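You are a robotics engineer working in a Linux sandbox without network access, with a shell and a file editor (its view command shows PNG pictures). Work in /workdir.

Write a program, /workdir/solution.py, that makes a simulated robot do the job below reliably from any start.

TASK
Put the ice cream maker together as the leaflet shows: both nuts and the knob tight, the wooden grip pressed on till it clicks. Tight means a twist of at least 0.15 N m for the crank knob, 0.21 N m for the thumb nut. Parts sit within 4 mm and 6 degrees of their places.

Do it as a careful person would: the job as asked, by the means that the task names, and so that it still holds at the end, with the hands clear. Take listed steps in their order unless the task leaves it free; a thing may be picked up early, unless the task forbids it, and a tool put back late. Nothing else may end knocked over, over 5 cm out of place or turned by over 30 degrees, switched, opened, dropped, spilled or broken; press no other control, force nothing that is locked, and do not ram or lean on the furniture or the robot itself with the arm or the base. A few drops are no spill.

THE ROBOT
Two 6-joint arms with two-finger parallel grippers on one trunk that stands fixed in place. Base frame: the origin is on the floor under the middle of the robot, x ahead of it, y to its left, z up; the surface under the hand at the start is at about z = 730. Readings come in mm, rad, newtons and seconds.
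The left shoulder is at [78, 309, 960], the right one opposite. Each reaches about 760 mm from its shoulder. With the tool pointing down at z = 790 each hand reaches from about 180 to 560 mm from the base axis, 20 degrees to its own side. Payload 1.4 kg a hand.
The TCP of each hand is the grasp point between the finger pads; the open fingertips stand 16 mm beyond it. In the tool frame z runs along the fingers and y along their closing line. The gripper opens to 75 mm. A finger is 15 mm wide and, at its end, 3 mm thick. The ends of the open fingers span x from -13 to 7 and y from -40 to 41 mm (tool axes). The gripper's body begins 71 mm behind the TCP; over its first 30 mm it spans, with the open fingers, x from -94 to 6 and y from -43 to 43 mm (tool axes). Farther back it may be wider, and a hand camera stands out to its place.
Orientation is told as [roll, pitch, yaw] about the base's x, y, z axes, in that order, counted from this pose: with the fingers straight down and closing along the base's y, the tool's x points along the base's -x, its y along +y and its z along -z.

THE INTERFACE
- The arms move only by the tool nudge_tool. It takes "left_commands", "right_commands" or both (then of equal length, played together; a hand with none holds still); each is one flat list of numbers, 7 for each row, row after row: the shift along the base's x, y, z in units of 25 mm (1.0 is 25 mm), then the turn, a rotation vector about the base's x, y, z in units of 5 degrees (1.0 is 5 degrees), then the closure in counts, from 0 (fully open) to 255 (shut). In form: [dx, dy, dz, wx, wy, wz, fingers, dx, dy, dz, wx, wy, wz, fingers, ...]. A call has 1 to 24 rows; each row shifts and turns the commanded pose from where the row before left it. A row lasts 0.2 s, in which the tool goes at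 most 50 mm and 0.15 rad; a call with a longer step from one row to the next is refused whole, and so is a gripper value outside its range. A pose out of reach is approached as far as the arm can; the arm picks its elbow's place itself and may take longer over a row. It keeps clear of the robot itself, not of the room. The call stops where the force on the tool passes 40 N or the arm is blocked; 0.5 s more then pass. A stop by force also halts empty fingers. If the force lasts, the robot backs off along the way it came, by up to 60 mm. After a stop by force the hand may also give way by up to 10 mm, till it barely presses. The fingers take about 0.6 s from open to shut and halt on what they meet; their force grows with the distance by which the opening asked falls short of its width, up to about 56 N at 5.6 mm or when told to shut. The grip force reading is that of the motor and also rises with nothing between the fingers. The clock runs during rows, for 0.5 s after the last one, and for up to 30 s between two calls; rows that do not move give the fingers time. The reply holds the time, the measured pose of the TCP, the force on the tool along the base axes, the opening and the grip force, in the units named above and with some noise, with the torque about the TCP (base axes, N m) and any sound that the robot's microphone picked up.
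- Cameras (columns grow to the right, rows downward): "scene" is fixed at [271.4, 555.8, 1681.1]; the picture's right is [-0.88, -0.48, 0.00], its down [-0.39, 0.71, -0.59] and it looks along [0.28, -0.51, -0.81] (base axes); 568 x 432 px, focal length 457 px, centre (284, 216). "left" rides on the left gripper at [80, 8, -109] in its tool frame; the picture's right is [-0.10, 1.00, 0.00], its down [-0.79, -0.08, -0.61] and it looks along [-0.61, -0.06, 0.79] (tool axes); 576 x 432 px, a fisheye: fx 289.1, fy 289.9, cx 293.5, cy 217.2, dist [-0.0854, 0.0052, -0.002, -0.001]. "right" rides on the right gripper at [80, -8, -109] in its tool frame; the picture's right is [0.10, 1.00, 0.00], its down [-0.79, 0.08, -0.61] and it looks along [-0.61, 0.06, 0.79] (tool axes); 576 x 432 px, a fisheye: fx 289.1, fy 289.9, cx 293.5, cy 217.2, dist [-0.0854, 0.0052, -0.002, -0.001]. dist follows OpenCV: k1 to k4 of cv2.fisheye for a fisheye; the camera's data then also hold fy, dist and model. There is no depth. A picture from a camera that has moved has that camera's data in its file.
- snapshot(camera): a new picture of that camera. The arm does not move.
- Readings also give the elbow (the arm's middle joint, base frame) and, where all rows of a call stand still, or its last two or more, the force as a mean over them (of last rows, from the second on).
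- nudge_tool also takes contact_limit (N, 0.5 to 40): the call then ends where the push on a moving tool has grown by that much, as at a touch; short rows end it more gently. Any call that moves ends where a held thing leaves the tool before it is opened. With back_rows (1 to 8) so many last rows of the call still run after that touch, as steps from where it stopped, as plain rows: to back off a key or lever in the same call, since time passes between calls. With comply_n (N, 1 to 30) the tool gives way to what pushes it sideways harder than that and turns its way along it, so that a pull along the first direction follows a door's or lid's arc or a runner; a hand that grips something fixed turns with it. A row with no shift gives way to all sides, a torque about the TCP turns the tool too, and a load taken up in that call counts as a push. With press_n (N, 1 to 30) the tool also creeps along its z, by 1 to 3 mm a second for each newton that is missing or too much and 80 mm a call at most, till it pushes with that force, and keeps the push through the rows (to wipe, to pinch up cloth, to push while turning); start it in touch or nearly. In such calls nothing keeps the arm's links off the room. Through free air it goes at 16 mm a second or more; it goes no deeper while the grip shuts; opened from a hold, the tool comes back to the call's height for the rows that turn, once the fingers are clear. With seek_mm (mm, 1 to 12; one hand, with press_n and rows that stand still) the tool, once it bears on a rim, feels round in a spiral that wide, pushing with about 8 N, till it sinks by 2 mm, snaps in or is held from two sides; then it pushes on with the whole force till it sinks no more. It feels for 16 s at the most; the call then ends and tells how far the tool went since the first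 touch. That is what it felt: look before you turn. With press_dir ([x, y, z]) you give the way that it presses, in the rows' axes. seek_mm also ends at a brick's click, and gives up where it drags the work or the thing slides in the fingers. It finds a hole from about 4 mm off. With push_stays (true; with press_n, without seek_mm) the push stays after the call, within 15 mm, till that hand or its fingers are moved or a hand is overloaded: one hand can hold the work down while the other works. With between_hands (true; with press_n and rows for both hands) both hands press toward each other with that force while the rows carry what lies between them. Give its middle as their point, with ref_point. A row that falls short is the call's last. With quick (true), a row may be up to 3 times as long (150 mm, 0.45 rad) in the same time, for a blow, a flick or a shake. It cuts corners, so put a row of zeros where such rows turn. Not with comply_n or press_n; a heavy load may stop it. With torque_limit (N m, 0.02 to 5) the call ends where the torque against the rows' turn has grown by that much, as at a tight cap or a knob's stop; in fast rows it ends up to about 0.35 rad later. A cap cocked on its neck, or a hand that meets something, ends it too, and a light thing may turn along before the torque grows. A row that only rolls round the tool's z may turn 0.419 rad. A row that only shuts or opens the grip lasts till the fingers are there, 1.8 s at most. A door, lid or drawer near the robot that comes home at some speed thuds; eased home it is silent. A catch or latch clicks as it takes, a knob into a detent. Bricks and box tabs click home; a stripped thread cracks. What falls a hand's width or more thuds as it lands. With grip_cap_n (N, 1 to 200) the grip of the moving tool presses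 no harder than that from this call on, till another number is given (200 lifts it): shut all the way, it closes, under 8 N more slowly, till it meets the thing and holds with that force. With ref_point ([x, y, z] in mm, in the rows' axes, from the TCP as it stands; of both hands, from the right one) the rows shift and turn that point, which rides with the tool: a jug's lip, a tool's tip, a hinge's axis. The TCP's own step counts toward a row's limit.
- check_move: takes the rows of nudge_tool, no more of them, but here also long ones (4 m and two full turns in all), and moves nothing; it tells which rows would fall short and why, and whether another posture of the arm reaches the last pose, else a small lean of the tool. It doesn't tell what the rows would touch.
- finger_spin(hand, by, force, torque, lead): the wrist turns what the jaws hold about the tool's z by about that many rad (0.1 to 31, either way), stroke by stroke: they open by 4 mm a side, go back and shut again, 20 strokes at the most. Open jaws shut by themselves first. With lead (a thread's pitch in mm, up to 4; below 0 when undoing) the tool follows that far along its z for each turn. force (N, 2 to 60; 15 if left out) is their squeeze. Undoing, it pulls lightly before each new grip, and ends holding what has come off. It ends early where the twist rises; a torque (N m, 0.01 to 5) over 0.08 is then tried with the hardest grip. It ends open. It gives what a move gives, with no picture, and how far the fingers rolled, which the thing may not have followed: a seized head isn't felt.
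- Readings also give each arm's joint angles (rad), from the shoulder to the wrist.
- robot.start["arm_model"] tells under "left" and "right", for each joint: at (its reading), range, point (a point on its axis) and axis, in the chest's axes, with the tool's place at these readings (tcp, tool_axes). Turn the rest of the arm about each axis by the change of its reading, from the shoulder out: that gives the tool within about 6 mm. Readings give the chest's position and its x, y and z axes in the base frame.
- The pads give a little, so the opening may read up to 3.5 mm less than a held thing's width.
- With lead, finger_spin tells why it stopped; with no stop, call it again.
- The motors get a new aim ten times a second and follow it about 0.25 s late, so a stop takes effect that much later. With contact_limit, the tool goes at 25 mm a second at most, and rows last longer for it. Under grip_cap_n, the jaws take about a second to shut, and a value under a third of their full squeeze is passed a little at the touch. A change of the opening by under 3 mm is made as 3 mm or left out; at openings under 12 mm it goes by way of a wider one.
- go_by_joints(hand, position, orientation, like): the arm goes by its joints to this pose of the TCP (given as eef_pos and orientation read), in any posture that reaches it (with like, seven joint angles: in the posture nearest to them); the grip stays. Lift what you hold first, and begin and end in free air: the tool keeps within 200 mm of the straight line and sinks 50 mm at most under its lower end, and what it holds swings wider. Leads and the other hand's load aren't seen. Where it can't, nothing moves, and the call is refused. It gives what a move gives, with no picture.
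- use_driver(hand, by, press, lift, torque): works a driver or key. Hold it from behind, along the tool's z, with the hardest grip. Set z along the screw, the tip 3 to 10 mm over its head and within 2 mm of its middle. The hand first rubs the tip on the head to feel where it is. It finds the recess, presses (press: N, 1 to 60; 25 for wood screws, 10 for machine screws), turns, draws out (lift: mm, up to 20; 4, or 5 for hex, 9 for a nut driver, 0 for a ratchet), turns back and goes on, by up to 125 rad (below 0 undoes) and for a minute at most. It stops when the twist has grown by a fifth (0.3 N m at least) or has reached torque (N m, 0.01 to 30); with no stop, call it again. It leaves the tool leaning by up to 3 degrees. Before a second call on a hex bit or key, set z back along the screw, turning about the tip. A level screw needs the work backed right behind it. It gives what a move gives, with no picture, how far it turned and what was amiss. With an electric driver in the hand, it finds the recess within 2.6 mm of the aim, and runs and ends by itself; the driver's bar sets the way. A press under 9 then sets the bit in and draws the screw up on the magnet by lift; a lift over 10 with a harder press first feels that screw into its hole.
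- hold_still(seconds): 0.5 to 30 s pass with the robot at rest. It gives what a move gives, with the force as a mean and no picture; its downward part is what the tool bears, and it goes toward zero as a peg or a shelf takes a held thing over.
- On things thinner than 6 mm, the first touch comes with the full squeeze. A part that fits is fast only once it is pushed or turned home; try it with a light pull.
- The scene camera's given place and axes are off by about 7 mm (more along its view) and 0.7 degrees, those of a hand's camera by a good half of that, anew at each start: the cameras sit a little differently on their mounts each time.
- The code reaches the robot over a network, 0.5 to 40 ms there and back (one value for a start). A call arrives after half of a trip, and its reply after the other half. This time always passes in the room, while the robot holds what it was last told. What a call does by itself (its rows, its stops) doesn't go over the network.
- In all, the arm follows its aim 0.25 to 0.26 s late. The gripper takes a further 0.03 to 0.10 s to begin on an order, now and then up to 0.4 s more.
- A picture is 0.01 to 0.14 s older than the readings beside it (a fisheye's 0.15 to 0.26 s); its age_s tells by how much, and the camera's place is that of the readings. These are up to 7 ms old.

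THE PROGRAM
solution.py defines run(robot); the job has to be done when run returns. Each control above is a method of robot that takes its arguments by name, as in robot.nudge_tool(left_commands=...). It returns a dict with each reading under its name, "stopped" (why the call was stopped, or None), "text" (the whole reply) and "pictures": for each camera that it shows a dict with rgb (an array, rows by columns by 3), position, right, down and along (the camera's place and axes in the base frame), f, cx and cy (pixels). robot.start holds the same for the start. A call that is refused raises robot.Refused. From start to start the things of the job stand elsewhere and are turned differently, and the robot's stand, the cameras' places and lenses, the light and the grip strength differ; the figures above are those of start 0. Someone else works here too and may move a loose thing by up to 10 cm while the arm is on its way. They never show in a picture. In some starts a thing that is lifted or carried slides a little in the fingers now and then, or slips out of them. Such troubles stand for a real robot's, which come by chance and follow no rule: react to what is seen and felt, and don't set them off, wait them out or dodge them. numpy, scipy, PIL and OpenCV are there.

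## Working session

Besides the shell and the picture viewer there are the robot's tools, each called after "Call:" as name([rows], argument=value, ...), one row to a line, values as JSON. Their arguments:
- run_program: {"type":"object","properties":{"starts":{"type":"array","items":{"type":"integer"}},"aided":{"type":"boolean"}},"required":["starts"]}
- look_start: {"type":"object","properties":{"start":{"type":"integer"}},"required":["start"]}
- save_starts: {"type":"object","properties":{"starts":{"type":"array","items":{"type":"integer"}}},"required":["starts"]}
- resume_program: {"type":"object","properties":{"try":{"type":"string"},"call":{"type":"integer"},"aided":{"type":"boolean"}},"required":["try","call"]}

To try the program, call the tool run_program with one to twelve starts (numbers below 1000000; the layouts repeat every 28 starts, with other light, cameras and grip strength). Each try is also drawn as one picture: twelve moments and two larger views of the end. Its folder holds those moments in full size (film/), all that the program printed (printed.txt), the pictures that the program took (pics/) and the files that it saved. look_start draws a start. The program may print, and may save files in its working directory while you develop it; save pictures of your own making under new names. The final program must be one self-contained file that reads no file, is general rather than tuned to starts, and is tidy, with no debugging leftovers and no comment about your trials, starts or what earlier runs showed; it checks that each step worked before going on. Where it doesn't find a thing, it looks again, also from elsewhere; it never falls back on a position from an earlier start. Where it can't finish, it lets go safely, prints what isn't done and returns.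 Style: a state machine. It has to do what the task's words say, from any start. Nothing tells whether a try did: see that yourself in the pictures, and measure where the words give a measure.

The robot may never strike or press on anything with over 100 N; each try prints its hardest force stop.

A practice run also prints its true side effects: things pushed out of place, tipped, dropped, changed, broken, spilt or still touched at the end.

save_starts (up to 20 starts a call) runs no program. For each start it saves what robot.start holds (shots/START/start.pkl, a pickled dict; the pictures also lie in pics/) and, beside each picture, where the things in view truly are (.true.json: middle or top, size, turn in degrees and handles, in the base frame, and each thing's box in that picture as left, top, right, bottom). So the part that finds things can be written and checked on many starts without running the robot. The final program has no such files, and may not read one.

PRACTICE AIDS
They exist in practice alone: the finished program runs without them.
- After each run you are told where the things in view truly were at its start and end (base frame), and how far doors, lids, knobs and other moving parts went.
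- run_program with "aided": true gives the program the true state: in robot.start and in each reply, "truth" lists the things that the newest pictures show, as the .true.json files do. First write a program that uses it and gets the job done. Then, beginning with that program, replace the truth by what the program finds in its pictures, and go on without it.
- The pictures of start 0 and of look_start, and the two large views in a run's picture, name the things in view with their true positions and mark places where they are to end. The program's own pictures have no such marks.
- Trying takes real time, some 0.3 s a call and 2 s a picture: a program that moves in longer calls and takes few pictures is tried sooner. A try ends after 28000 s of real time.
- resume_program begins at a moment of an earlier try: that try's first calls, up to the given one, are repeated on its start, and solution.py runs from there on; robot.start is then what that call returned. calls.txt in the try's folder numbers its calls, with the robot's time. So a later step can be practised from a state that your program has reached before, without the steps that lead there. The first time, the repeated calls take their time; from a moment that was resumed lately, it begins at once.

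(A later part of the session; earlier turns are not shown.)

```bash
cd /workdir && sed -n '253,335p' runs/053_start8/notes.txt | cut -c1-180
```

```text
[834 1337s] FETCH crank right lean 10 [ 519. -182.] -> [ 439. -178.]
[837 1343s]   see crank 0.60/228 [ 0.2 -0.5  2. ] [-0.   0.1  0.1] 
[846 1354s]   see crank 0.61/246 [-0.2 -1.3  0.4] [-1.2  0.7  1.1] 
[847 1356s] PUT_DOWN
[851 1366s]   see crank 0.55/246 0.57/242 [ 0.1 -0.1 -0.4] [-0.7 -0.4 -0.1] 
[858 1376s]  lower from 6.1 to 1.1 (-2.0) in 3 [ 0.2 -0.6] [-0. -0. -0.]
[864 1382s]   see crank 0.60/233 [0.7 0.2 2.1] [-0. -0. -0.] 
[865 1383s] PLAN
[866 1387s] FETCH crank left lean 40 [ 437. -173.] -> [351. 151.]
[869 1394s]   see crank 0.56/214 [-1.5 -0.8  1.7] [-0.1 -0.  -0.1] 
[878 1405s]   see crank 0.38/183 0.60/146 [-2.   3.7 -2.7] [17.6 10.4 -0.7] 
[881 1408s]   see crank 0.63/150 [ 0.7 -0.  -0.2] [ 0.3 -0.5  1.8] 
[882 1410s] INSERT
[885 1417s]   see crank 0.40/86 0.47/137 [-0.3  0.1 -0.1] [ 0.  -0.2 -0.3] 
[885 1417s]   see tub 0.60/113 [ 2.  -0.2  0.7] [-0.  -0.3  0. ] 
[885 1417s]   see dasher 0.38/39 0.40/36 [-0.   0.  -0.1] [-0.  -0.  -0.4] 
[889 1422s]   see crank 0.42/86 0.62/150 [-0.   0.5  0. ] [-0.1 -0.9  0.2] 
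[889 1422s]   see tub 0.58/125 [ 0.6  0.  -0.1] [ 0.1 -0.3  0. ] 
[889 1422s]   see dasher 0.40/33 0.39/32 [ 0.   0.  -0.2] [-0.   0.  -0.9] 
[895 1430s]  lower from 23.8 to 19.3 (0.0) in 2 [1.7 1. ] [-0.4 -0.4  0.2]
[898 1433s]   see crank 0.44/87 0.45/89 [0.  0.1 0. ] [0.1 0.2 0. ] 
[898 1433s]   see tub 0.59/122 [0.5 0.1 0.3] [ 0.2 -0.2 -0.1] 
[898 1433s]   see dasher 0.34/33 0.43/33 [ 0.1  0.  -0.1] [-0.   0.   4.4] 
[902 1439s]  lower from 24.5 to 20.7 (0.0) in 2 [ 0.8 -1.3] [-0.3  0.   0.2]
[905 1442s]   see crank 0.39/88 0.46/180 [ 0.2 -0.  -0.1] [0.  0.3 0.8] 
[905 1442s]   see tub 0.60/122 [0.7 0.3 0.2] [ 0.1 -0.3  0. ] 
[905 1442s]   see dasher 0.40/32 0.46/30 [0.1 0.  0.1] [-0.   0.1 -0.9] 
[912 1451s]  lower from 26.2 to 18.2 (0.0) in 3 [2.2 0.4] [-1.  -0.5  0.4]
[915 1454s]   see crank 0.35/90 0.47/152 [-0.4 -0.4  0. ] [ 0.   0.2 -0.8] 
[915 1454s]   see tub 0.62/126 [ 1.3  0.5 -0. ] [ 0.1 -0.3  0. ] 
[915 1454s]   see dasher 0.36/34 0.38/32 [ 0.1  0.  -0.2] [-0.   0.  -1.1] 
[922 1463s]  lower from 24.3 to 19.4 (0.0) in 3 [ 1.5 -0.2] [-0.7 -0.4  0.4]
[925 1466s]   see crank 0.45/86 0.52/133 [ 0. -0.  0.] [-0.1 -0.1 -0.2] 
[925 1466s]   see tub 0.60/123 [ 0.7  0.8 -0.4] [ 0.2 -0.2  0.1] 
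[925 1466s]   see dasher 0.36/32 0.43/32 [ 0.1 -0.   0.1] [ 0.   0.  -0.2] 
[933 1477s]  lower from 23.0 to 8.4 (0.0) in 4 [1.5 0.6] [-1.  -0.1  0.5]
[936 1480s]   see crank 0.37/86 0.42/181 [-0.   0.1 -0. ] [-0.1  0.  -0. ] 
[936 1480s]   see tub 0.57/128 [1.  0.4 0.2] [ 0.1 -0.3 -0.1] 
[936 1480s]   see dasher 0.31/22 0.49/22 [-0.2 -0.  -0.9] [ 0.  -0.1 -3.5] 
[942 1488s]  lower from 12.6 to 10.1 (0.0) in 2 [1.  2.8] [ 0.1 -0.5  0.5]
[945 1491s]   see crank 0.37/88 0.44/135 [ 0.   0.2 -0. ] [0.1 0.1 0.2] 
[945 1491s]   see tub 0.52/125 0.56/130 [ 0.7 -0.3  0.3] [-0.  -0.3 -0.3] 
[945 1491s]   see dasher 0.58/10 [-0.2  0.  -0. ] [-0.  -0.2 -1.1] NONE
[951 1499s]  lower from 12.5 to 9.9 (0.0) in 2 [-0.6  2. ] [-0.6  0.6  0.7]
[954 1502s]   see crank 0.35/89 0.43/177 [0.  0.  0.1] [ 0.  -0.1 -0.2] 
[954 1502s]   see tub 0.58/131 [ 1.1 -1.   0.3] [-0.  -0.4  0.2] 
[954 1502s]   see dasher 0.56/17 [-0. -0. -0.] [ 0.  -0.   0.5] 
[961 1512s]  lower from 15.3 to 9.5 (0.0) in 3 [3.5 0.5] [-0.6 -1.5  0.1]
[964 1515s]   see crank 0.45/88 0.49/121 [ 0. -0.  0.] [-0.1  0.   0.3] 
[964 1515s]   see tub 0.54/120 0.55/118 [ 0.1 -0.  -0.3] [ 0.  -0.2 -0.1] 
[964 1515s]   see dasher 0.56/13 [-0. -0. -0.] [ 0.  -0.   2.1] NONE
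[970 1523s]  lower from 12.5 to 10.1 (0.0) in 2 [ 0.9 -2.8] [-0.5 -0.6 -0.3]
[973 1526s]   see crank 0.37/88 0.51/92 [ -3.9   1.5 -17.5] [ 2.4  0.8 -0.8] 
[973 1526s]   see tub 0.41/116 0.56/116 [ 1.2 -8.2  0.4] [-0.1 -0.4  0.5] 
[973 1526s]   see dasher 0.26/17 0.33/15 [-0.1 -0.  -0.2] [ 0.  -0.  -3.1] NONE
[980 1537s]  lower from 15.4 to 4.1 (0.0) in 3 [ 0.4 -1.1] [-0.7 -0.4 -0.2]
[983 1540s]   see crank 0.16/143 0.54/170 [-4.1 12.7  4.5] [ 3.3 -0.3 -0. ] 
[983 1540s]   see tub 0.58/127 [ 1.6  0.1 -0.2] [ 0.  -0.4 -0.1] 
[983 1540s]   see dasher 0.43/21 0.46/21 [ 0.2  0.  -0. ] [-0.   0.2 -0. ] 
[991 1553s]  lower from 8.4 to -1.2 (0.0) in 4 [-1.2 -0.7] [-0.   0.4 -0.1]
[993 1555s]   TEXT heard: thud
[995 1558s] CHECK
[997 1559s]   see tub 0.65/67 [ 0.6  0.4 -0.8] [ 0.  -0.2  0.2] 
[997 1559s]   see crank 0.23/190 0.38/132 [-4.8  4.2  0.5] [ -0.3   1.2 -11. ] 
[998 1561s] PLAN
[998 1561s] FETCH knob left lean 0 [262. -70.] -> [352. 134.]
[1001 1567s]   see knob 0.74/86 [-0.8 -1.7  0.1] [-0. -0. -0.] 
[1009 1578s]   see knob 0.80/87 [-0.2  0.5  1.6] [-0.6  0.4 -0. ] 
[1010 1579s] INSERT
[1014 1590s]   see knob 0.69/87 [ 0.  -0.1 -0.1] [-0.7  0.1 -0. ] 
[1014 1590s]   see tub 0.55/194 0.55/193 [ 0.6 -1.1 -0.1] [-0.2 -0.1 -0.3] 
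[1017 1593s]   see knob 0.67/86 [ 0.  -0.1  0. ] [-0.3 -0.   0. ] 
[1017 1593s]   see tub 0.55/188 [-0.8 -1.3 -0.3] [-0.4 -0.  -0.1] 
[1024 1602s]  lower from 14.5 to 10.2 (8.6) in 3 [0.5 1. ] [ 0.1 -0.4 -0. ]
[1027 1604s]   see knob 0.65/86 [-0. -0. -0.] [-0.3 -0.   0. ] 
[1027 1604s]   see tub 0.52/181 0.57/173 [ 1.  -2.4  0.1] [-0.3 -0.3 -0.1] 
[1034 1612s]  lower from 14.5 to 7.4 (8.2) in 3 [0.3 0.6] [ 0.1 -0.   0.1]
[1037 1619s]   see tub 0.47/155 0.47/156 [-0.1  2.7 -0.7] [-0.2 -0.2  0.1] 
[1037 1619s]   see crank 0.20/135 0.26/84 [ 1.2  4.3 -3.9] [ 7.  -4.2 16.3] NONE
[1042 1627s]   at insert:2477 insert:2116 start:2260 steady:2256 steady_crank:2204 close_on:1940
[1042 1627s] PRINT Setback: the fingers have not closed on the crank's pin.
[1042 1627s] RECOVER
[1050 1637s] PLAN
```

```bash
cd /workdir && grep -n "FETCH crank" runs/053_start10/notes.txt; awk '/FETCH knob/{f=1} f' runs/053_start10/notes.txt | grep -v " roll " | head -90 | cut -c1-180
```

```text
231:[699 1140s] FETCH crank left lean 0 [333.  35.] -> [383. 233.]
[734 1194s] FETCH knob right lean 0 [ 258. -311.] -> [280. -20.]
[737 1197s]   see knob 0.66/86 [-0.5  1.1 -0.7] [ 0. -0.  0.] 
[743 1205s]   see knob 0.69/79 [-0.1  0.3 -0.1] [0.1 0.2 0. ] 
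[744 1206s] PUT_DOWN
[748 1215s]   see knob 0.68/79 [ 0.1  0.1 -0.2] [-0. -0. -0.] 
[752 1220s]  lower from 8.5 to -0.6 (-2.0) in 3 [ 0.  -1.2] [-0.2  0.   0.1]
[758 1226s]   see knob 0.65/89 [0.1 0.6 0.2] [ 0.  -0.1 -0. ] 
[759 1227s] PLAN
[760 1232s] FETCH knob left lean 0 [280. -21.] -> [383. 233.]
[763 1239s]   see knob 0.66/86 [-0.  -7.7 -0.8] [ 0. -0.  0.] 
[769 1247s]   see knob 0.73/85 [ 0.1  0.1 -0.3] [-0.1 -0.1  0.1] 
[770 1248s] INSERT
[774 1260s]   see knob 0.64/85 [-0.  -0.  -0.1] [-0.3 -0.1  0. ] 
[774 1260s]   see tub 0.59/219 [ 2.   0.7 -0.2] [ 0.1 -0.4  0. ] 
[778 1263s]   see knob 0.66/85 [ 0. -0. -0.] [-0.1 -0.1  0. ] 
[778 1263s]   see tub 0.60/205 [ 0.4  0.1 -0.3] [ 0.1 -0.3 -0. ] 
[785 1272s]  lower from 15.2 to 10.6 (8.6) in 3 [0.2 0.3] [ 0.  -0.2 -0. ]
[788 1274s]   see knob 0.66/86 [0. 0. 0.] [-0.  -0.1  0. ] 
[788 1274s]   see tub 0.58/206 [ 2.5 -0.2  0.5] [-0.  -0.5  0.1] 
[794 1281s]  lower from 14.5 to 8.6 (8.2) in 3 [-0.7  1.5] [0.1 0.1 0. ]
[797 1288s]   see tub 0.53/130 0.53/130 [-1.1  4.1  1.8] [-0.1 -0.1 -0.2] 
[797 1288s]   see crank 0.54/149 0.54/149 [-0.4  0.   0.2] [ 1.1 -0.2  0.4] 
[810 1312s] SCREW
[814 1320s]   see tub 0.56/252 [ 0.3 -4.  -1.9] [-0.3 -0.1  0.3] 
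[814 1320s]   see knob 0.65/90 [ 0.9 -0.6 -1. ] [ 0.3 -0.1  0. ] 
[822 1328s]   see tub 0.51/215 0.51/215 [ 2.4 -0.9  0.1] [-0.2 -0.3  0. ] 
[832 1353s]   see tub 0.49/215 0.49/217 [-0.5 -1.6 -0. ] [-0.3 -0.2 -0.1] 
[842 1377s]   see tub 0.48/216 0.48/217 [ 0.5 -0.3  0.1] [-0.1 -0.2 -0.1] 
[852 1400s]   see tub 0.48/219 0.48/217 [ 1.2 -0.2 -0.1] [-0.  -0.2  0. ] 
[862 1425s]   see tub 0.49/210 0.49/211 [ 0.4 -0.  -0. ] [-0.1 -0.2  0.1] 
[872 1449s]   see tub 0.46/220 0.46/220 [0.4 0.1 0.1] [-0.1 -0.1  0. ] 
[882 1471s]   see tub 0.47/216 0.47/215 [ 0.5 -0.3  0.1] [-0.1 -0.2 -0. ] 
[892 1495s]   see tub 0.48/209 0.48/209 [ 0.5 -0.5  0.1] [-0.1 -0.1 -0. ] 
[902 1519s]   see tub 0.51/214 0.50/214 [ 0.6 -0.3 -0.2] [-0.  -0.2 -0.1] 
[910 1530s]   see tub 0.50/211 0.48/213 [ 0.6 -0.8  0.1] [-0.2 -0.2 -0. ] 
[928 1553s] CHECK
[930 1554s]   see tub 0.57/258 [-0.3 -0.3 -0.1] [-0.  -0.1  0.1] 
[930 1554s]   see knob 0.51/89 0.57/91 [-0.7 -0.3  1. ] [ 0.3 -0.7 -0. ] 
[931 1555s] PLAN
[931 1555s]    truth crank knob [  0.2  -1.  230.5] yaw 9.00 tilt 0
[932 1558s] FETCH wooden grip right lean 10 [ 279. -126.] -> [323. 180.]
[935 1564s]   see wooden grip 0.74/137 [ 1.   1.7 -1.5] [-0.  -0.1  0.1] 
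[946 1579s]   see wooden grip 0.66/111 [-0.3 -0.3  0.2] [ 0.3  0.8 -0.6] 
[947 1580s] INSERT
[951 1591s]   see wooden grip 0.52/110 0.58/113 [-0.6 -1.1  0.6] [-2.4  1.5 -0.2] 
[951 1591s]   see tub 0.53/45 0.50/50 [-0.2  3.8  2.8] [ 0.3 -0.1  0.2] 
[951 1591s]   see crank 0.54/236 0.54/236 [-0.5  0.2 -0. ] [0.2 0.  0.6] 
[957 1598s]   see wooden grip 0.54/101 0.55/101 [-0.1 -0.   0.1] [-0.5  0.3  0. ] 
[957 1598s]   see tub 0.45/77 0.49/71 [-1.1  2.  -0.3] [ 0.2  0.2 -0.1] 
[957 1598s]   see crank 0.55/211 [-0.1 -0.4  0.5] [-0.3 -0.9  0.2] 
[963 1607s]  lower from 30.9 to -0.1 (2.0) in 5 [-1.2  1.3] [0.3 0.1 0.3]
[967 1612s] PRESS
[971 1622s]   see tub 0.58/235 [-0.2 -5.3 -2.6] [ 0.1  0.1 -0.3] 
[971 1622s]   see crank 0.09/196 0.19/171 [0.1 0.2 0.7] [  0.9   1.1 -41.3] NONE
[971 1622s]   see wooden grip 0.13/101 0.21/98 [-23.5   4.1 -12.9] [-2.3 -1.6  0. ] NONE
[971 1622s]   at press:2500 press_grip:2330
[971 1622s] PRINT Setback: the wooden grip is not seen on its pin.
[972 1623s] RECOVER
[974 1626s] PLAN
[974 1626s] PRESS
[978 1630s]   see tub 0.58/233 [ 0.1  0.6 -0.1] [-0.   0.1  0.2] 
[978 1630s]   see crank 0.09/145 0.20/158 [ 1.   0.7 -0.4] [ -1.7   3.7 -37.3] NONE
[978 1630s]   see wooden grip 0.17/105 0.28/99 [-22.5   2.4 -12.4] [-5.2 -3.4  0. ] NONE
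[978 1630s]   at press:2500 press_grip:2330
[978 1630s] PRINT Setback: the wooden grip is not seen on its pin.
[979 1631s] RECOVER
[981 1634s] PLAN
[981 1634s] PRESS
[985 1637s]   see tub 0.59/230 [-0.2  0.1 -0.1] [ 0.   0.1 -0.1] 
[985 1637s]   see crank 0.10/198 0.13/215 [-2.3 -0.4 -4.1] [ -1.5   0.2 -31.7] NONE
[985 1637s]   see wooden grip 0.18/103 0.22/104 [-23.5   2.9  -4.9] [-2.5 -3.4 -0. ] NONE
[985 1637s]   at press:2500 press_grip:2330
[985 1637s] PRINT Setback: the wooden grip is not seen on its pin.
[986 1638s] RECOVER
[988 1641s] PLAN
[988 1641s] PRESS
[992 1645s]   see tub 0.58/235 [-0.4 -0.1  0.1] [-0.1  0.1  0. ] 
[992 1645s]   see crank 0.09/197 0.15/178 [-3.3  2.7 -1.8] [  1.4  -7.6 -31.2] NONE
[992 1645s]   see wooden grip 0.18/102 0.28/104 [-22.8   2.2  -8.1] [-5.2 -5.5 -0. ] NONE
[992 1645s]   at press:2500 press_grip:2330
[992 1645s] PRINT Setback: the wooden grip is not seen on its pin.
[993 1646s] RECOVER
[995 1649s] PLAN
[995 1649s] PRESS
[999 1653s]   see tub 0.58/236 [-0.3 -0.1 -0.2] [ 0.   0.1 -0.1] 
[999 1653s]   see crank 0.10/194 0.20/162 [0.9 1.  0.7] [ -0.8   3.8 -35.2] NONE
[999 1653s]   see wooden grip 0.17/102 0.24/100 [-21.3   1.1 -14.7] [-1.1 -3.8 -0. ] NONE
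[999 1653s]   at press:2500 press_grip:2330
[999 1653s] PRINT Setback: the wooden grip is not seen on its pin.
[1000 1654s] RECOVER
```

```bash
cd /workdir && cat dev/src/78_seeing.py && cat dev/src/72_handling.py && sed -n 138,156p dev/src/80_skills.py
```

```text
# ------------------------------------------------------------------ seeing

def sighting(mesh, prior, doubt, picture, scenery, guesses=(), needed=0.33):
    """The mesh's pose in the picture, or None if less than the needed share of its outline is there.

    If it fits poorly, it is sought farther off and at the guesses, pairs of a pose and its doubt.
    """
    result = fit(mesh, prior, doubt, [picture], scenery)
    if result.support < 0.55:
        others = [fit(mesh, *guess, [picture], scenery) for guess in ((prior, 9 * doubt), *guesses)]
        others = [other for other in others if other.support * other.count > result.support * result.count]
        best = max(others, key=lambda other: other.support, default=result)
        result = best if best.support > result.support + 0.08 else result
    return result.pose if result.support > needed and result.count > 15 else None


def see(world, part, picture, doubt, guesses=()):
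    """Corrects the part's pose by the picture. Returns whether that shows it."""
    T = sighting(part.shape.mesh, part.pose, doubt, picture, world.scenery(part), guesses)
    if T is not None:
        part.put(T, part.carrier)
    return T is not None


def see_loose(world, part, picture):
    """Corrects the pose of a part that stands on the table, or lies askew on other things."""
    stands, T = part.skin[:, 2].min() < TABLE + 8, settled(part.shape, part.pose)
    if stands:
        part.put(moved(T, part.middle - apply(T, part.shape.middle)), None)
    if not see(world, part, picture, spread(3, 2, 0.3 if stands else 3, 3 if part.stance.period else 0)):
        part.lost = True
        raise Setback(f"the {part.shape.name} is not where it was")


def see_stance(world, part, pictures):
    """Tells from close pictures which way up the part lies, and where."""
    scenery, best = world.scenery(part), (0, None)
    reach = 50 + 1.5 * length(part.shape.middle)
    overview = Overview(pictures, scenery, part.middle[:2] - reach, part.middle[:2] + reach, 1.0)
    for stance in part.shape.stances:
        places = [T for _, T in overview.candidates(stance, 1)]
        if stance is part.stance:
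            places.append(settled(part.shape, part.pose) @ inverse(stance.rest))
        step = 2 * np.pi if not stance.period else 30 * DEG if length(stance.middle) < 20 else np.pi / 2
        for guess in [turned for T in places for turned in turns(T, step)]:
            doubt = spread(2.5, 2, 0.3, 10 if step < 1 else 3 if stance.period else 0)
            fits = [fit(stance.mesh, guess @ stance.rest, doubt, [picture], scenery) for picture in pictures]
            merits = [(result.support - 0.3) * result.count for result in fits]
            best = max(best, (sum(merits), fits[np.argmax(merits)].pose), key=lambda choice: choice[0])
    if best[1] is None:
        part.false_finds.append(part.middle)
        part.lost = True
        raise Setback(f"the {part.shape.name} is not seen from close by")
    part.put(best[1], None)
    part.unsure, part.false_finds = False, []


def see_in_hand(world, part, picture, size):
    """Sees how the part sits in the fingers, even if it has slid or swung. Returns whether it is there."""
    pads = part.carrier.pose @ pose((0, 0, 8))
    slid = [raised(part.pose, -slide) for slide in np.arange(0, min(part.skin[:, 2].max() - pads[2, 3] + 6, 60), 8)]
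    swung = [pads @ pose(rotation=rot_y(angle * DEG)) @ inverse(pads) @ part.pose
             for angle in (-60, -45, -30, -15, 15, 30, 45, 60)]
    return see(world, part, picture, play(part.pose, pads, size * vec(1.2, 0.6, 1.2), size * vec(1, 1.5, 1)),
               [(T, play(T, pads, vec(3, 1, 3), vec(1, 6, 1))) for T in slid + swung])


def standing(tub):
    """The tub's pose, set upright about its top."""
    return levelled(tub.pose @ pose(180 * UP)) @ pose(-180 * UP)


def see_assembly(world, picture, size=1.0, spin=0.5):
    """Corrects the pose of the tub with all that is in it, if enough of it is in view.

    A level hand's camera sees it from the side, where its outline is faint.
    """
    tub, parts = world.part(TUB), [part for part in world.assembly() if part.fitted or part.shape is TUB]
    mesh = Mesh(*[placed(inverse(tub.pose) @ part.pose, solid) for part in parts for solid in part.shape.mesh.solids])
    prior = standing(tub)
    doubt = play(prior, raised(prior, 180), size * vec(2.5, 2.5, 2), vec(0.4, 0.4, spin))
    needed = 0.33 if tilt_of(picture.tool) > 112 * DEG else 0.2
    T = sighting(mesh, prior, doubt, picture, world.scenery(*parts), needed=needed)
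    if T is not None:
        tub.put(T, None)
    elif len(Trace(mesh, prior, picture, [*world.scenery(*parts), *picture.hand()], 700).pixels) > 30:
        tub.lost = True
        raise Setback("the tub is not where it was")


def see_on_tub(world, part, picture, size=1.0, heights=()):
    """Corrects the pose of a part of the assembly, which may be stuck this much higher. Returns whether it is seen."""
    droop = 4 if part.shape is CRANK and not world.part(KNOB).fitted else 1
    doubt = play(part.pose, part.pose, size * vec(1, 1, 1.5), vec(1, droop, 3 if part.shape.period else 0))
    return see(world, part, picture, doubt, [(raised(part.pose, height), 4 * doubt) for height in heights])


def see_seat(world, part, picture, size):
    """Corrects the poses of what the part is to sit on. The dasher and the crank have some play."""
    see_assembly(world, picture, size)
    if part.shape in (LID, FRAME, BUSHING, CRANK):
        see(world, world.part(DASHER), picture, spread(0.3, 0.3, 0.7 if part.shape is LID else 0.15, 3))
    if part.shape is GRIP:
        see_on_tub(world, world.part(CRANK), picture, 0.5)


# ---------------------------------------------------------------- handling

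FINGERTIP = FINGER_SECTIONS[0][0]


@dataclass(eq=False)
class Grasp:
    """A pose of the tool in a part's frame, and the part's width there. A spare one is for the table only."""
    tool: np.ndarray
    width: float
    cost: float = 0.0
    spare: bool = False

    @property
    def opening(self):
        return min(self.width + 28, 75)


def pinch(point, depth, yaw, lean):
    """The tool's pose with its fingertips this far past the point."""
    return pose(point, tool_axes(yaw * DEG, lean * DEG)) @ pose((0, 0, depth - FINGERTIP))


def pinches(width, point, depth, leans, yaws=(0,), frame=pose(), spare=False):
    """Grasps at a point with each of these leans and yaws, the first ones at the least cost."""
    return [Grasp(frame @ pinch(point, depth - abs(lean) / 20, yaw, lean), width,
                  2 * spare + rank / 5 + abs(wrap(yaw, 180)) / 100, spare or lean < -15)
            for rank, lean in enumerate(leans) for yaw in yaws]


def above(tool, height):
    """The tool's pose this much higher: straight up, or back along the fingers if they lean backward."""
    return tool @ pose(height / tool[2, 2] * UP) if 0.25 < tool[2, 0] < 0.75 else raised(tool, height)


@dataclass(eq=False)
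class Handling:
    """How a shape is taken, and where it goes.

    The grasps hold after each turn by grasp_period too. The seat is a place in the host's
    frame, and the part fits there after each turn by seat_period. It goes down to it by
    travel, from as far aside as catch and as far askew as spin. A light push leaves it at
    stop over the seat, give or take slack. A threaded part is then screwed on till it
    bears the twist, in N m. A part with a drop gets no push, and slides that last bit by itself.
    A fallen part is taken across its waist, a width and a point, and tipped up by tipping.
    The grip's force and the part's weight are in N.
    """
    grasps: list
    grasp_period: float
    force: float
    host: Shape
    seat: tuple
    seat_period: float
    travel: float
    catch: float
    spin: float = 0.0
    stop: float = 0.0
    slack: float = 4.0
    drop: float = 0.0
    twist: float = 0.0
    lift: float = 45.0
    weight: float = 0.0
    waist: tuple = None
    tipping: float = 75 * DEG


HANDLING = {
    CAN: Handling(
        [grasp for y in (49, -49) for grasp in pinches(3, (0, y, 131), 9, (20, 30, 10, 45, 0, 60))],
        0, force=60, host=TUB, seat=(0, 0, 12), seat_period=0, travel=140, catch=3, weight=2.3,
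        tipping=90 * DEG),
    DASHER: Handling(
        pinches(13.6, (0, 0, 178), 12, (30, 20, 45, 60, 75, -30)),
        0, force=50, host=CAN, seat=(0, 0, 4), seat_period=0, travel=141, catch=2, slack=2.5, lift=70,
        weight=1.7, waist=(13.6, (0, 0, 160)), tipping=90 * DEG),
    LID: Handling(
        pinches(32, (0, 0, 21), 7, (20, 30, 10, 40, 0, -20, -33)),
        0, force=50, host=CAN, seat=(0, 0, 137), seat_period=0, travel=91, catch=1.4,
        slack=5.5, drop=3.3, weight=0.8),
    FRAME: Handling(
        pinches(35.8, (0, 0, 18), 7, (20, 10, 30, 0, 40, -30), (0, 18, -18, 36, -36)),
        np.pi, force=55, host=TUB, seat=(0, 0, 181), seat_period=np.pi, travel=59, catch=1.4,
        spin=0.6 * DEG, weight=3.2),
    NUT: Handling(
        pinches(27.7, (0, 0, 9.5), 6, (0, 10, 20, 30, 40, -20, -33)),
        0, force=35, host=TUB, seat=(STUD_X, 0, 190.4), seat_period=0, travel=10.6, catch=1.3,
        stop=8.2, slack=1.2, twist=0.21, waist=(27.7, (0, 0, 9.6))),
    BUSHING: Handling(
        pinches(30, (0, 0, 6), 4, (10, 20, 0, 30, 40, -20, -33)),
        0, force=35, host=DASHER, seat=(0, 0, 192.7), seat_period=0, travel=31.3, catch=1,
        waist=(30, (0, 0, 4.5))),
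    CRANK: Handling(
        pinches(22.9, (0, 0, 7), 5, (10, 20, 0, 30, 40, -30), (0, 180))
        + pinches(7.8, (CRANK_PIN_X, 0, 24), 9, (20, 40, -30), range(0, 360, 30), spare=True),
        2 * np.pi, force=50, host=DASHER, seat=(0, 0, 202.4), seat_period=np.pi / 2, travel=21.6, catch=1.3,
        spin=6 * DEG, lift=55, weight=0.7, waist=(7.8, (CRANK_PIN_X, 0, 26))),
    KNOB: Handling(
        pinches(23.6, (0, 0, 8.5), 6.5, (0, 10, 20, 30, 40, -20, -33)),
        0, force=35, host=DASHER, seat=(0, 0, 213.4), seat_period=0, travel=10.6, catch=1.2,
        stop=8.2, slack=1.2, twist=0.15, waist=(23.6, (0, 0, 7.5))),
    GRIP: Handling(
        pinches(22, (-2, 0, 12), 8, (0, -10, 10, 25, 40, -30), (0, 180), inverse(GRIP.rest))
        + pinches(52, (0, 0, 11), 8, (20, 30, 40, -30), (90, -90), inverse(GRIP.rest), spare=True),
        2 * np.pi, force=45, host=CRANK, seat=(CRANK_PIN_X, 0, 8.7), seat_period=0, travel=26.8, catch=1.8,
        stop=2, slack=6),
}
TUB_GRASPS = [Grasp(turned @ pose((0, 87.7, 149.3), rot_x(-3.8 * DEG)) @ pinch((0, 0, 0), 20 + lean / 6, yaw, lean),
                    11.6, lean / 40)
              for lean in (0, 15, 30, 45, 60) for yaw in (0, 180) for turned in turns(pose(), 20 * DEG)]
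TIPPING_LEANS, PLAIN_LEANS = ((0, -35), (180, 40)), ((0, 0), (180, 0), (0, 25), (180, 20))
PITCH, PIN_DEPTH = 1.25, 10
DROOP = pose((-0.9, 0, 2.5), rot_y(10 * DEG))
PIN_GRASPS = [pinch((0, 0, 0), PIN_DEPTH, 180 + yaw, lean) for yaw in range(-60, 61, 10) for lean in (90, 82)]
HEAD_PUSHES = [[turned @ pinch((0, 0, 52), 0, 0, lean) for turned in turns(pose(), 0)] for lean in (0, 10, 20, 30)]


@lru_cache(None)
def grasps_across(shape, stance, leans):
    """Grasps on a fallen part, as deep as the table lets them be. Each lean is a yaw from its top, and a lean."""
    if HANDLING[shape].waist is None:
        return HANDLING[shape].grasps
    width, point = HANDLING[shape].waist
    tools = [pinch(apply(stance.rest, point), 12 if shape is DASHER else 5, *lean) for lean in leans]
    rises = [max(0, 2 - apply(tool, fingers(round(width)).vertices)[:, 2].min()) for tool in tools]
    return [Grasp(inverse(stance.rest) @ raised(tool, rise), width) for tool, rise in zip(tools, rises)]
    handling, hold = HANDLING[part.shape], inverse(part.pose) @ transfer.pick
    arm.ask_width(75)
    travel(world, arm, above(transfer.pick, handling.lift))
    see_loose(world, part, arm.look())
    arm.ask_width(grasp.opening)
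    arm.settle(above(part.pose @ hold, handling.lift - 15), 2.5, 3)
    close_on(arm, part.pose @ hold, grasp.width, handling.force, part.shape.name)
    slid = (inverse(arm.pose) @ part.pose @ hold)[:3, 3] * (1, 0, 1)
    part.put(arm.pose @ pose(slid) @ inverse(hold), arm)
    arm.weight = handling.weight
    if is_threaded(world, part):
        raise Setback(f"the {part.shape.name} is on its thread")
    for _ in range(3):
        rise(arm, lift_of(world, part), raised if part.pose[2, 3] > TABLE + 150 else above)
        check_hold(world, part, arm.look(), 1.5)
        if lift_of(world, part) < 25:
            return
```

```bash
cd /workdir && cat dev/m.py | head -40; python3 dev/m.py 053_start10 955 973 2>&1 | cut -c1-220
```

```text
"""m.py run [from call] [to call] [-r keep rolls] [-t keep tub sightings]: compact notes"""
import sys,re,glob
a=[x for x in sys.argv[1:] if not x.startswith('-')]; d=sorted(glob.glob(f'/workdir/runs/{a[0]}*'),key=len)[0]
lo=int(a[1]) if len(a)>1 else 0; hi=int(a[2]) if len(a)>2 else 1e9; rolls=[]
def flush():
    global rolls
    if len(rolls)>5 and '-r' not in sys.argv: print(rolls[0]); print(f'   ..{len(rolls)-4} rolls'); print(*rolls[-3:],sep='\n')
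    elif rolls: print(*rolls,sep='\n')
    rolls=[]
for l in open(d+'/notes.txt'):
    m=re.match(r'\[(\d+) \d+s\](.*)',l)
    if not m: print(l.rstrip()[:200]); continue
    n=int(m[1]); t=re.sub(r'\s+',' ',m[2]).replace('[ ','[').replace(' ]',']').strip()
    t=re.sub(r'-?0\.(?=[ \]])','0',t).replace('the commanded pose is now the measured one','').replace('thumb nut','nut')
    if not lo<=n<=hi: continue
    if '-s' in sys.argv and t.startswith(('see','lower','roll','RELEASE','PLAN','INSERT','PUT_DOWN','SCREW','RECOVER','CHECK')) and 'NONE' not in t: continue
    if t.startswith('see tub') and 'NONE' not in t and '-t' not in sys.argv: continue
    if t.startswith('roll'): rolls.append(f'{n} {t}'); continue
    flush(); print(n,t[:170])
flush()
957 see wooden grip 0.54/101 0.55/101 [-0.1 0 0.1] [-0.5 0.3 0]
957 see crank 0.55/211 [-0.1 -0.4 0.5] [-0.3 -0.9 0.2]
963 lower from 30.9 to -0.1 (2.0) in 5 [-1.2 1.3] [0.3 0.1 0.3]
967 PRESS
971 see crank 0.09/196 0.19/171 [0.1 0.2 0.7] [0.9 1.1 -41.3] NONE
971 see wooden grip 0.13/101 0.21/98 [-23.5 4.1 -12.9] [-2.3 -1.6 0] NONE
971 at press:2500 press_grip:2330
971 PRINT Setback: the wooden grip is not seen on its pin.
972 RECOVER
```

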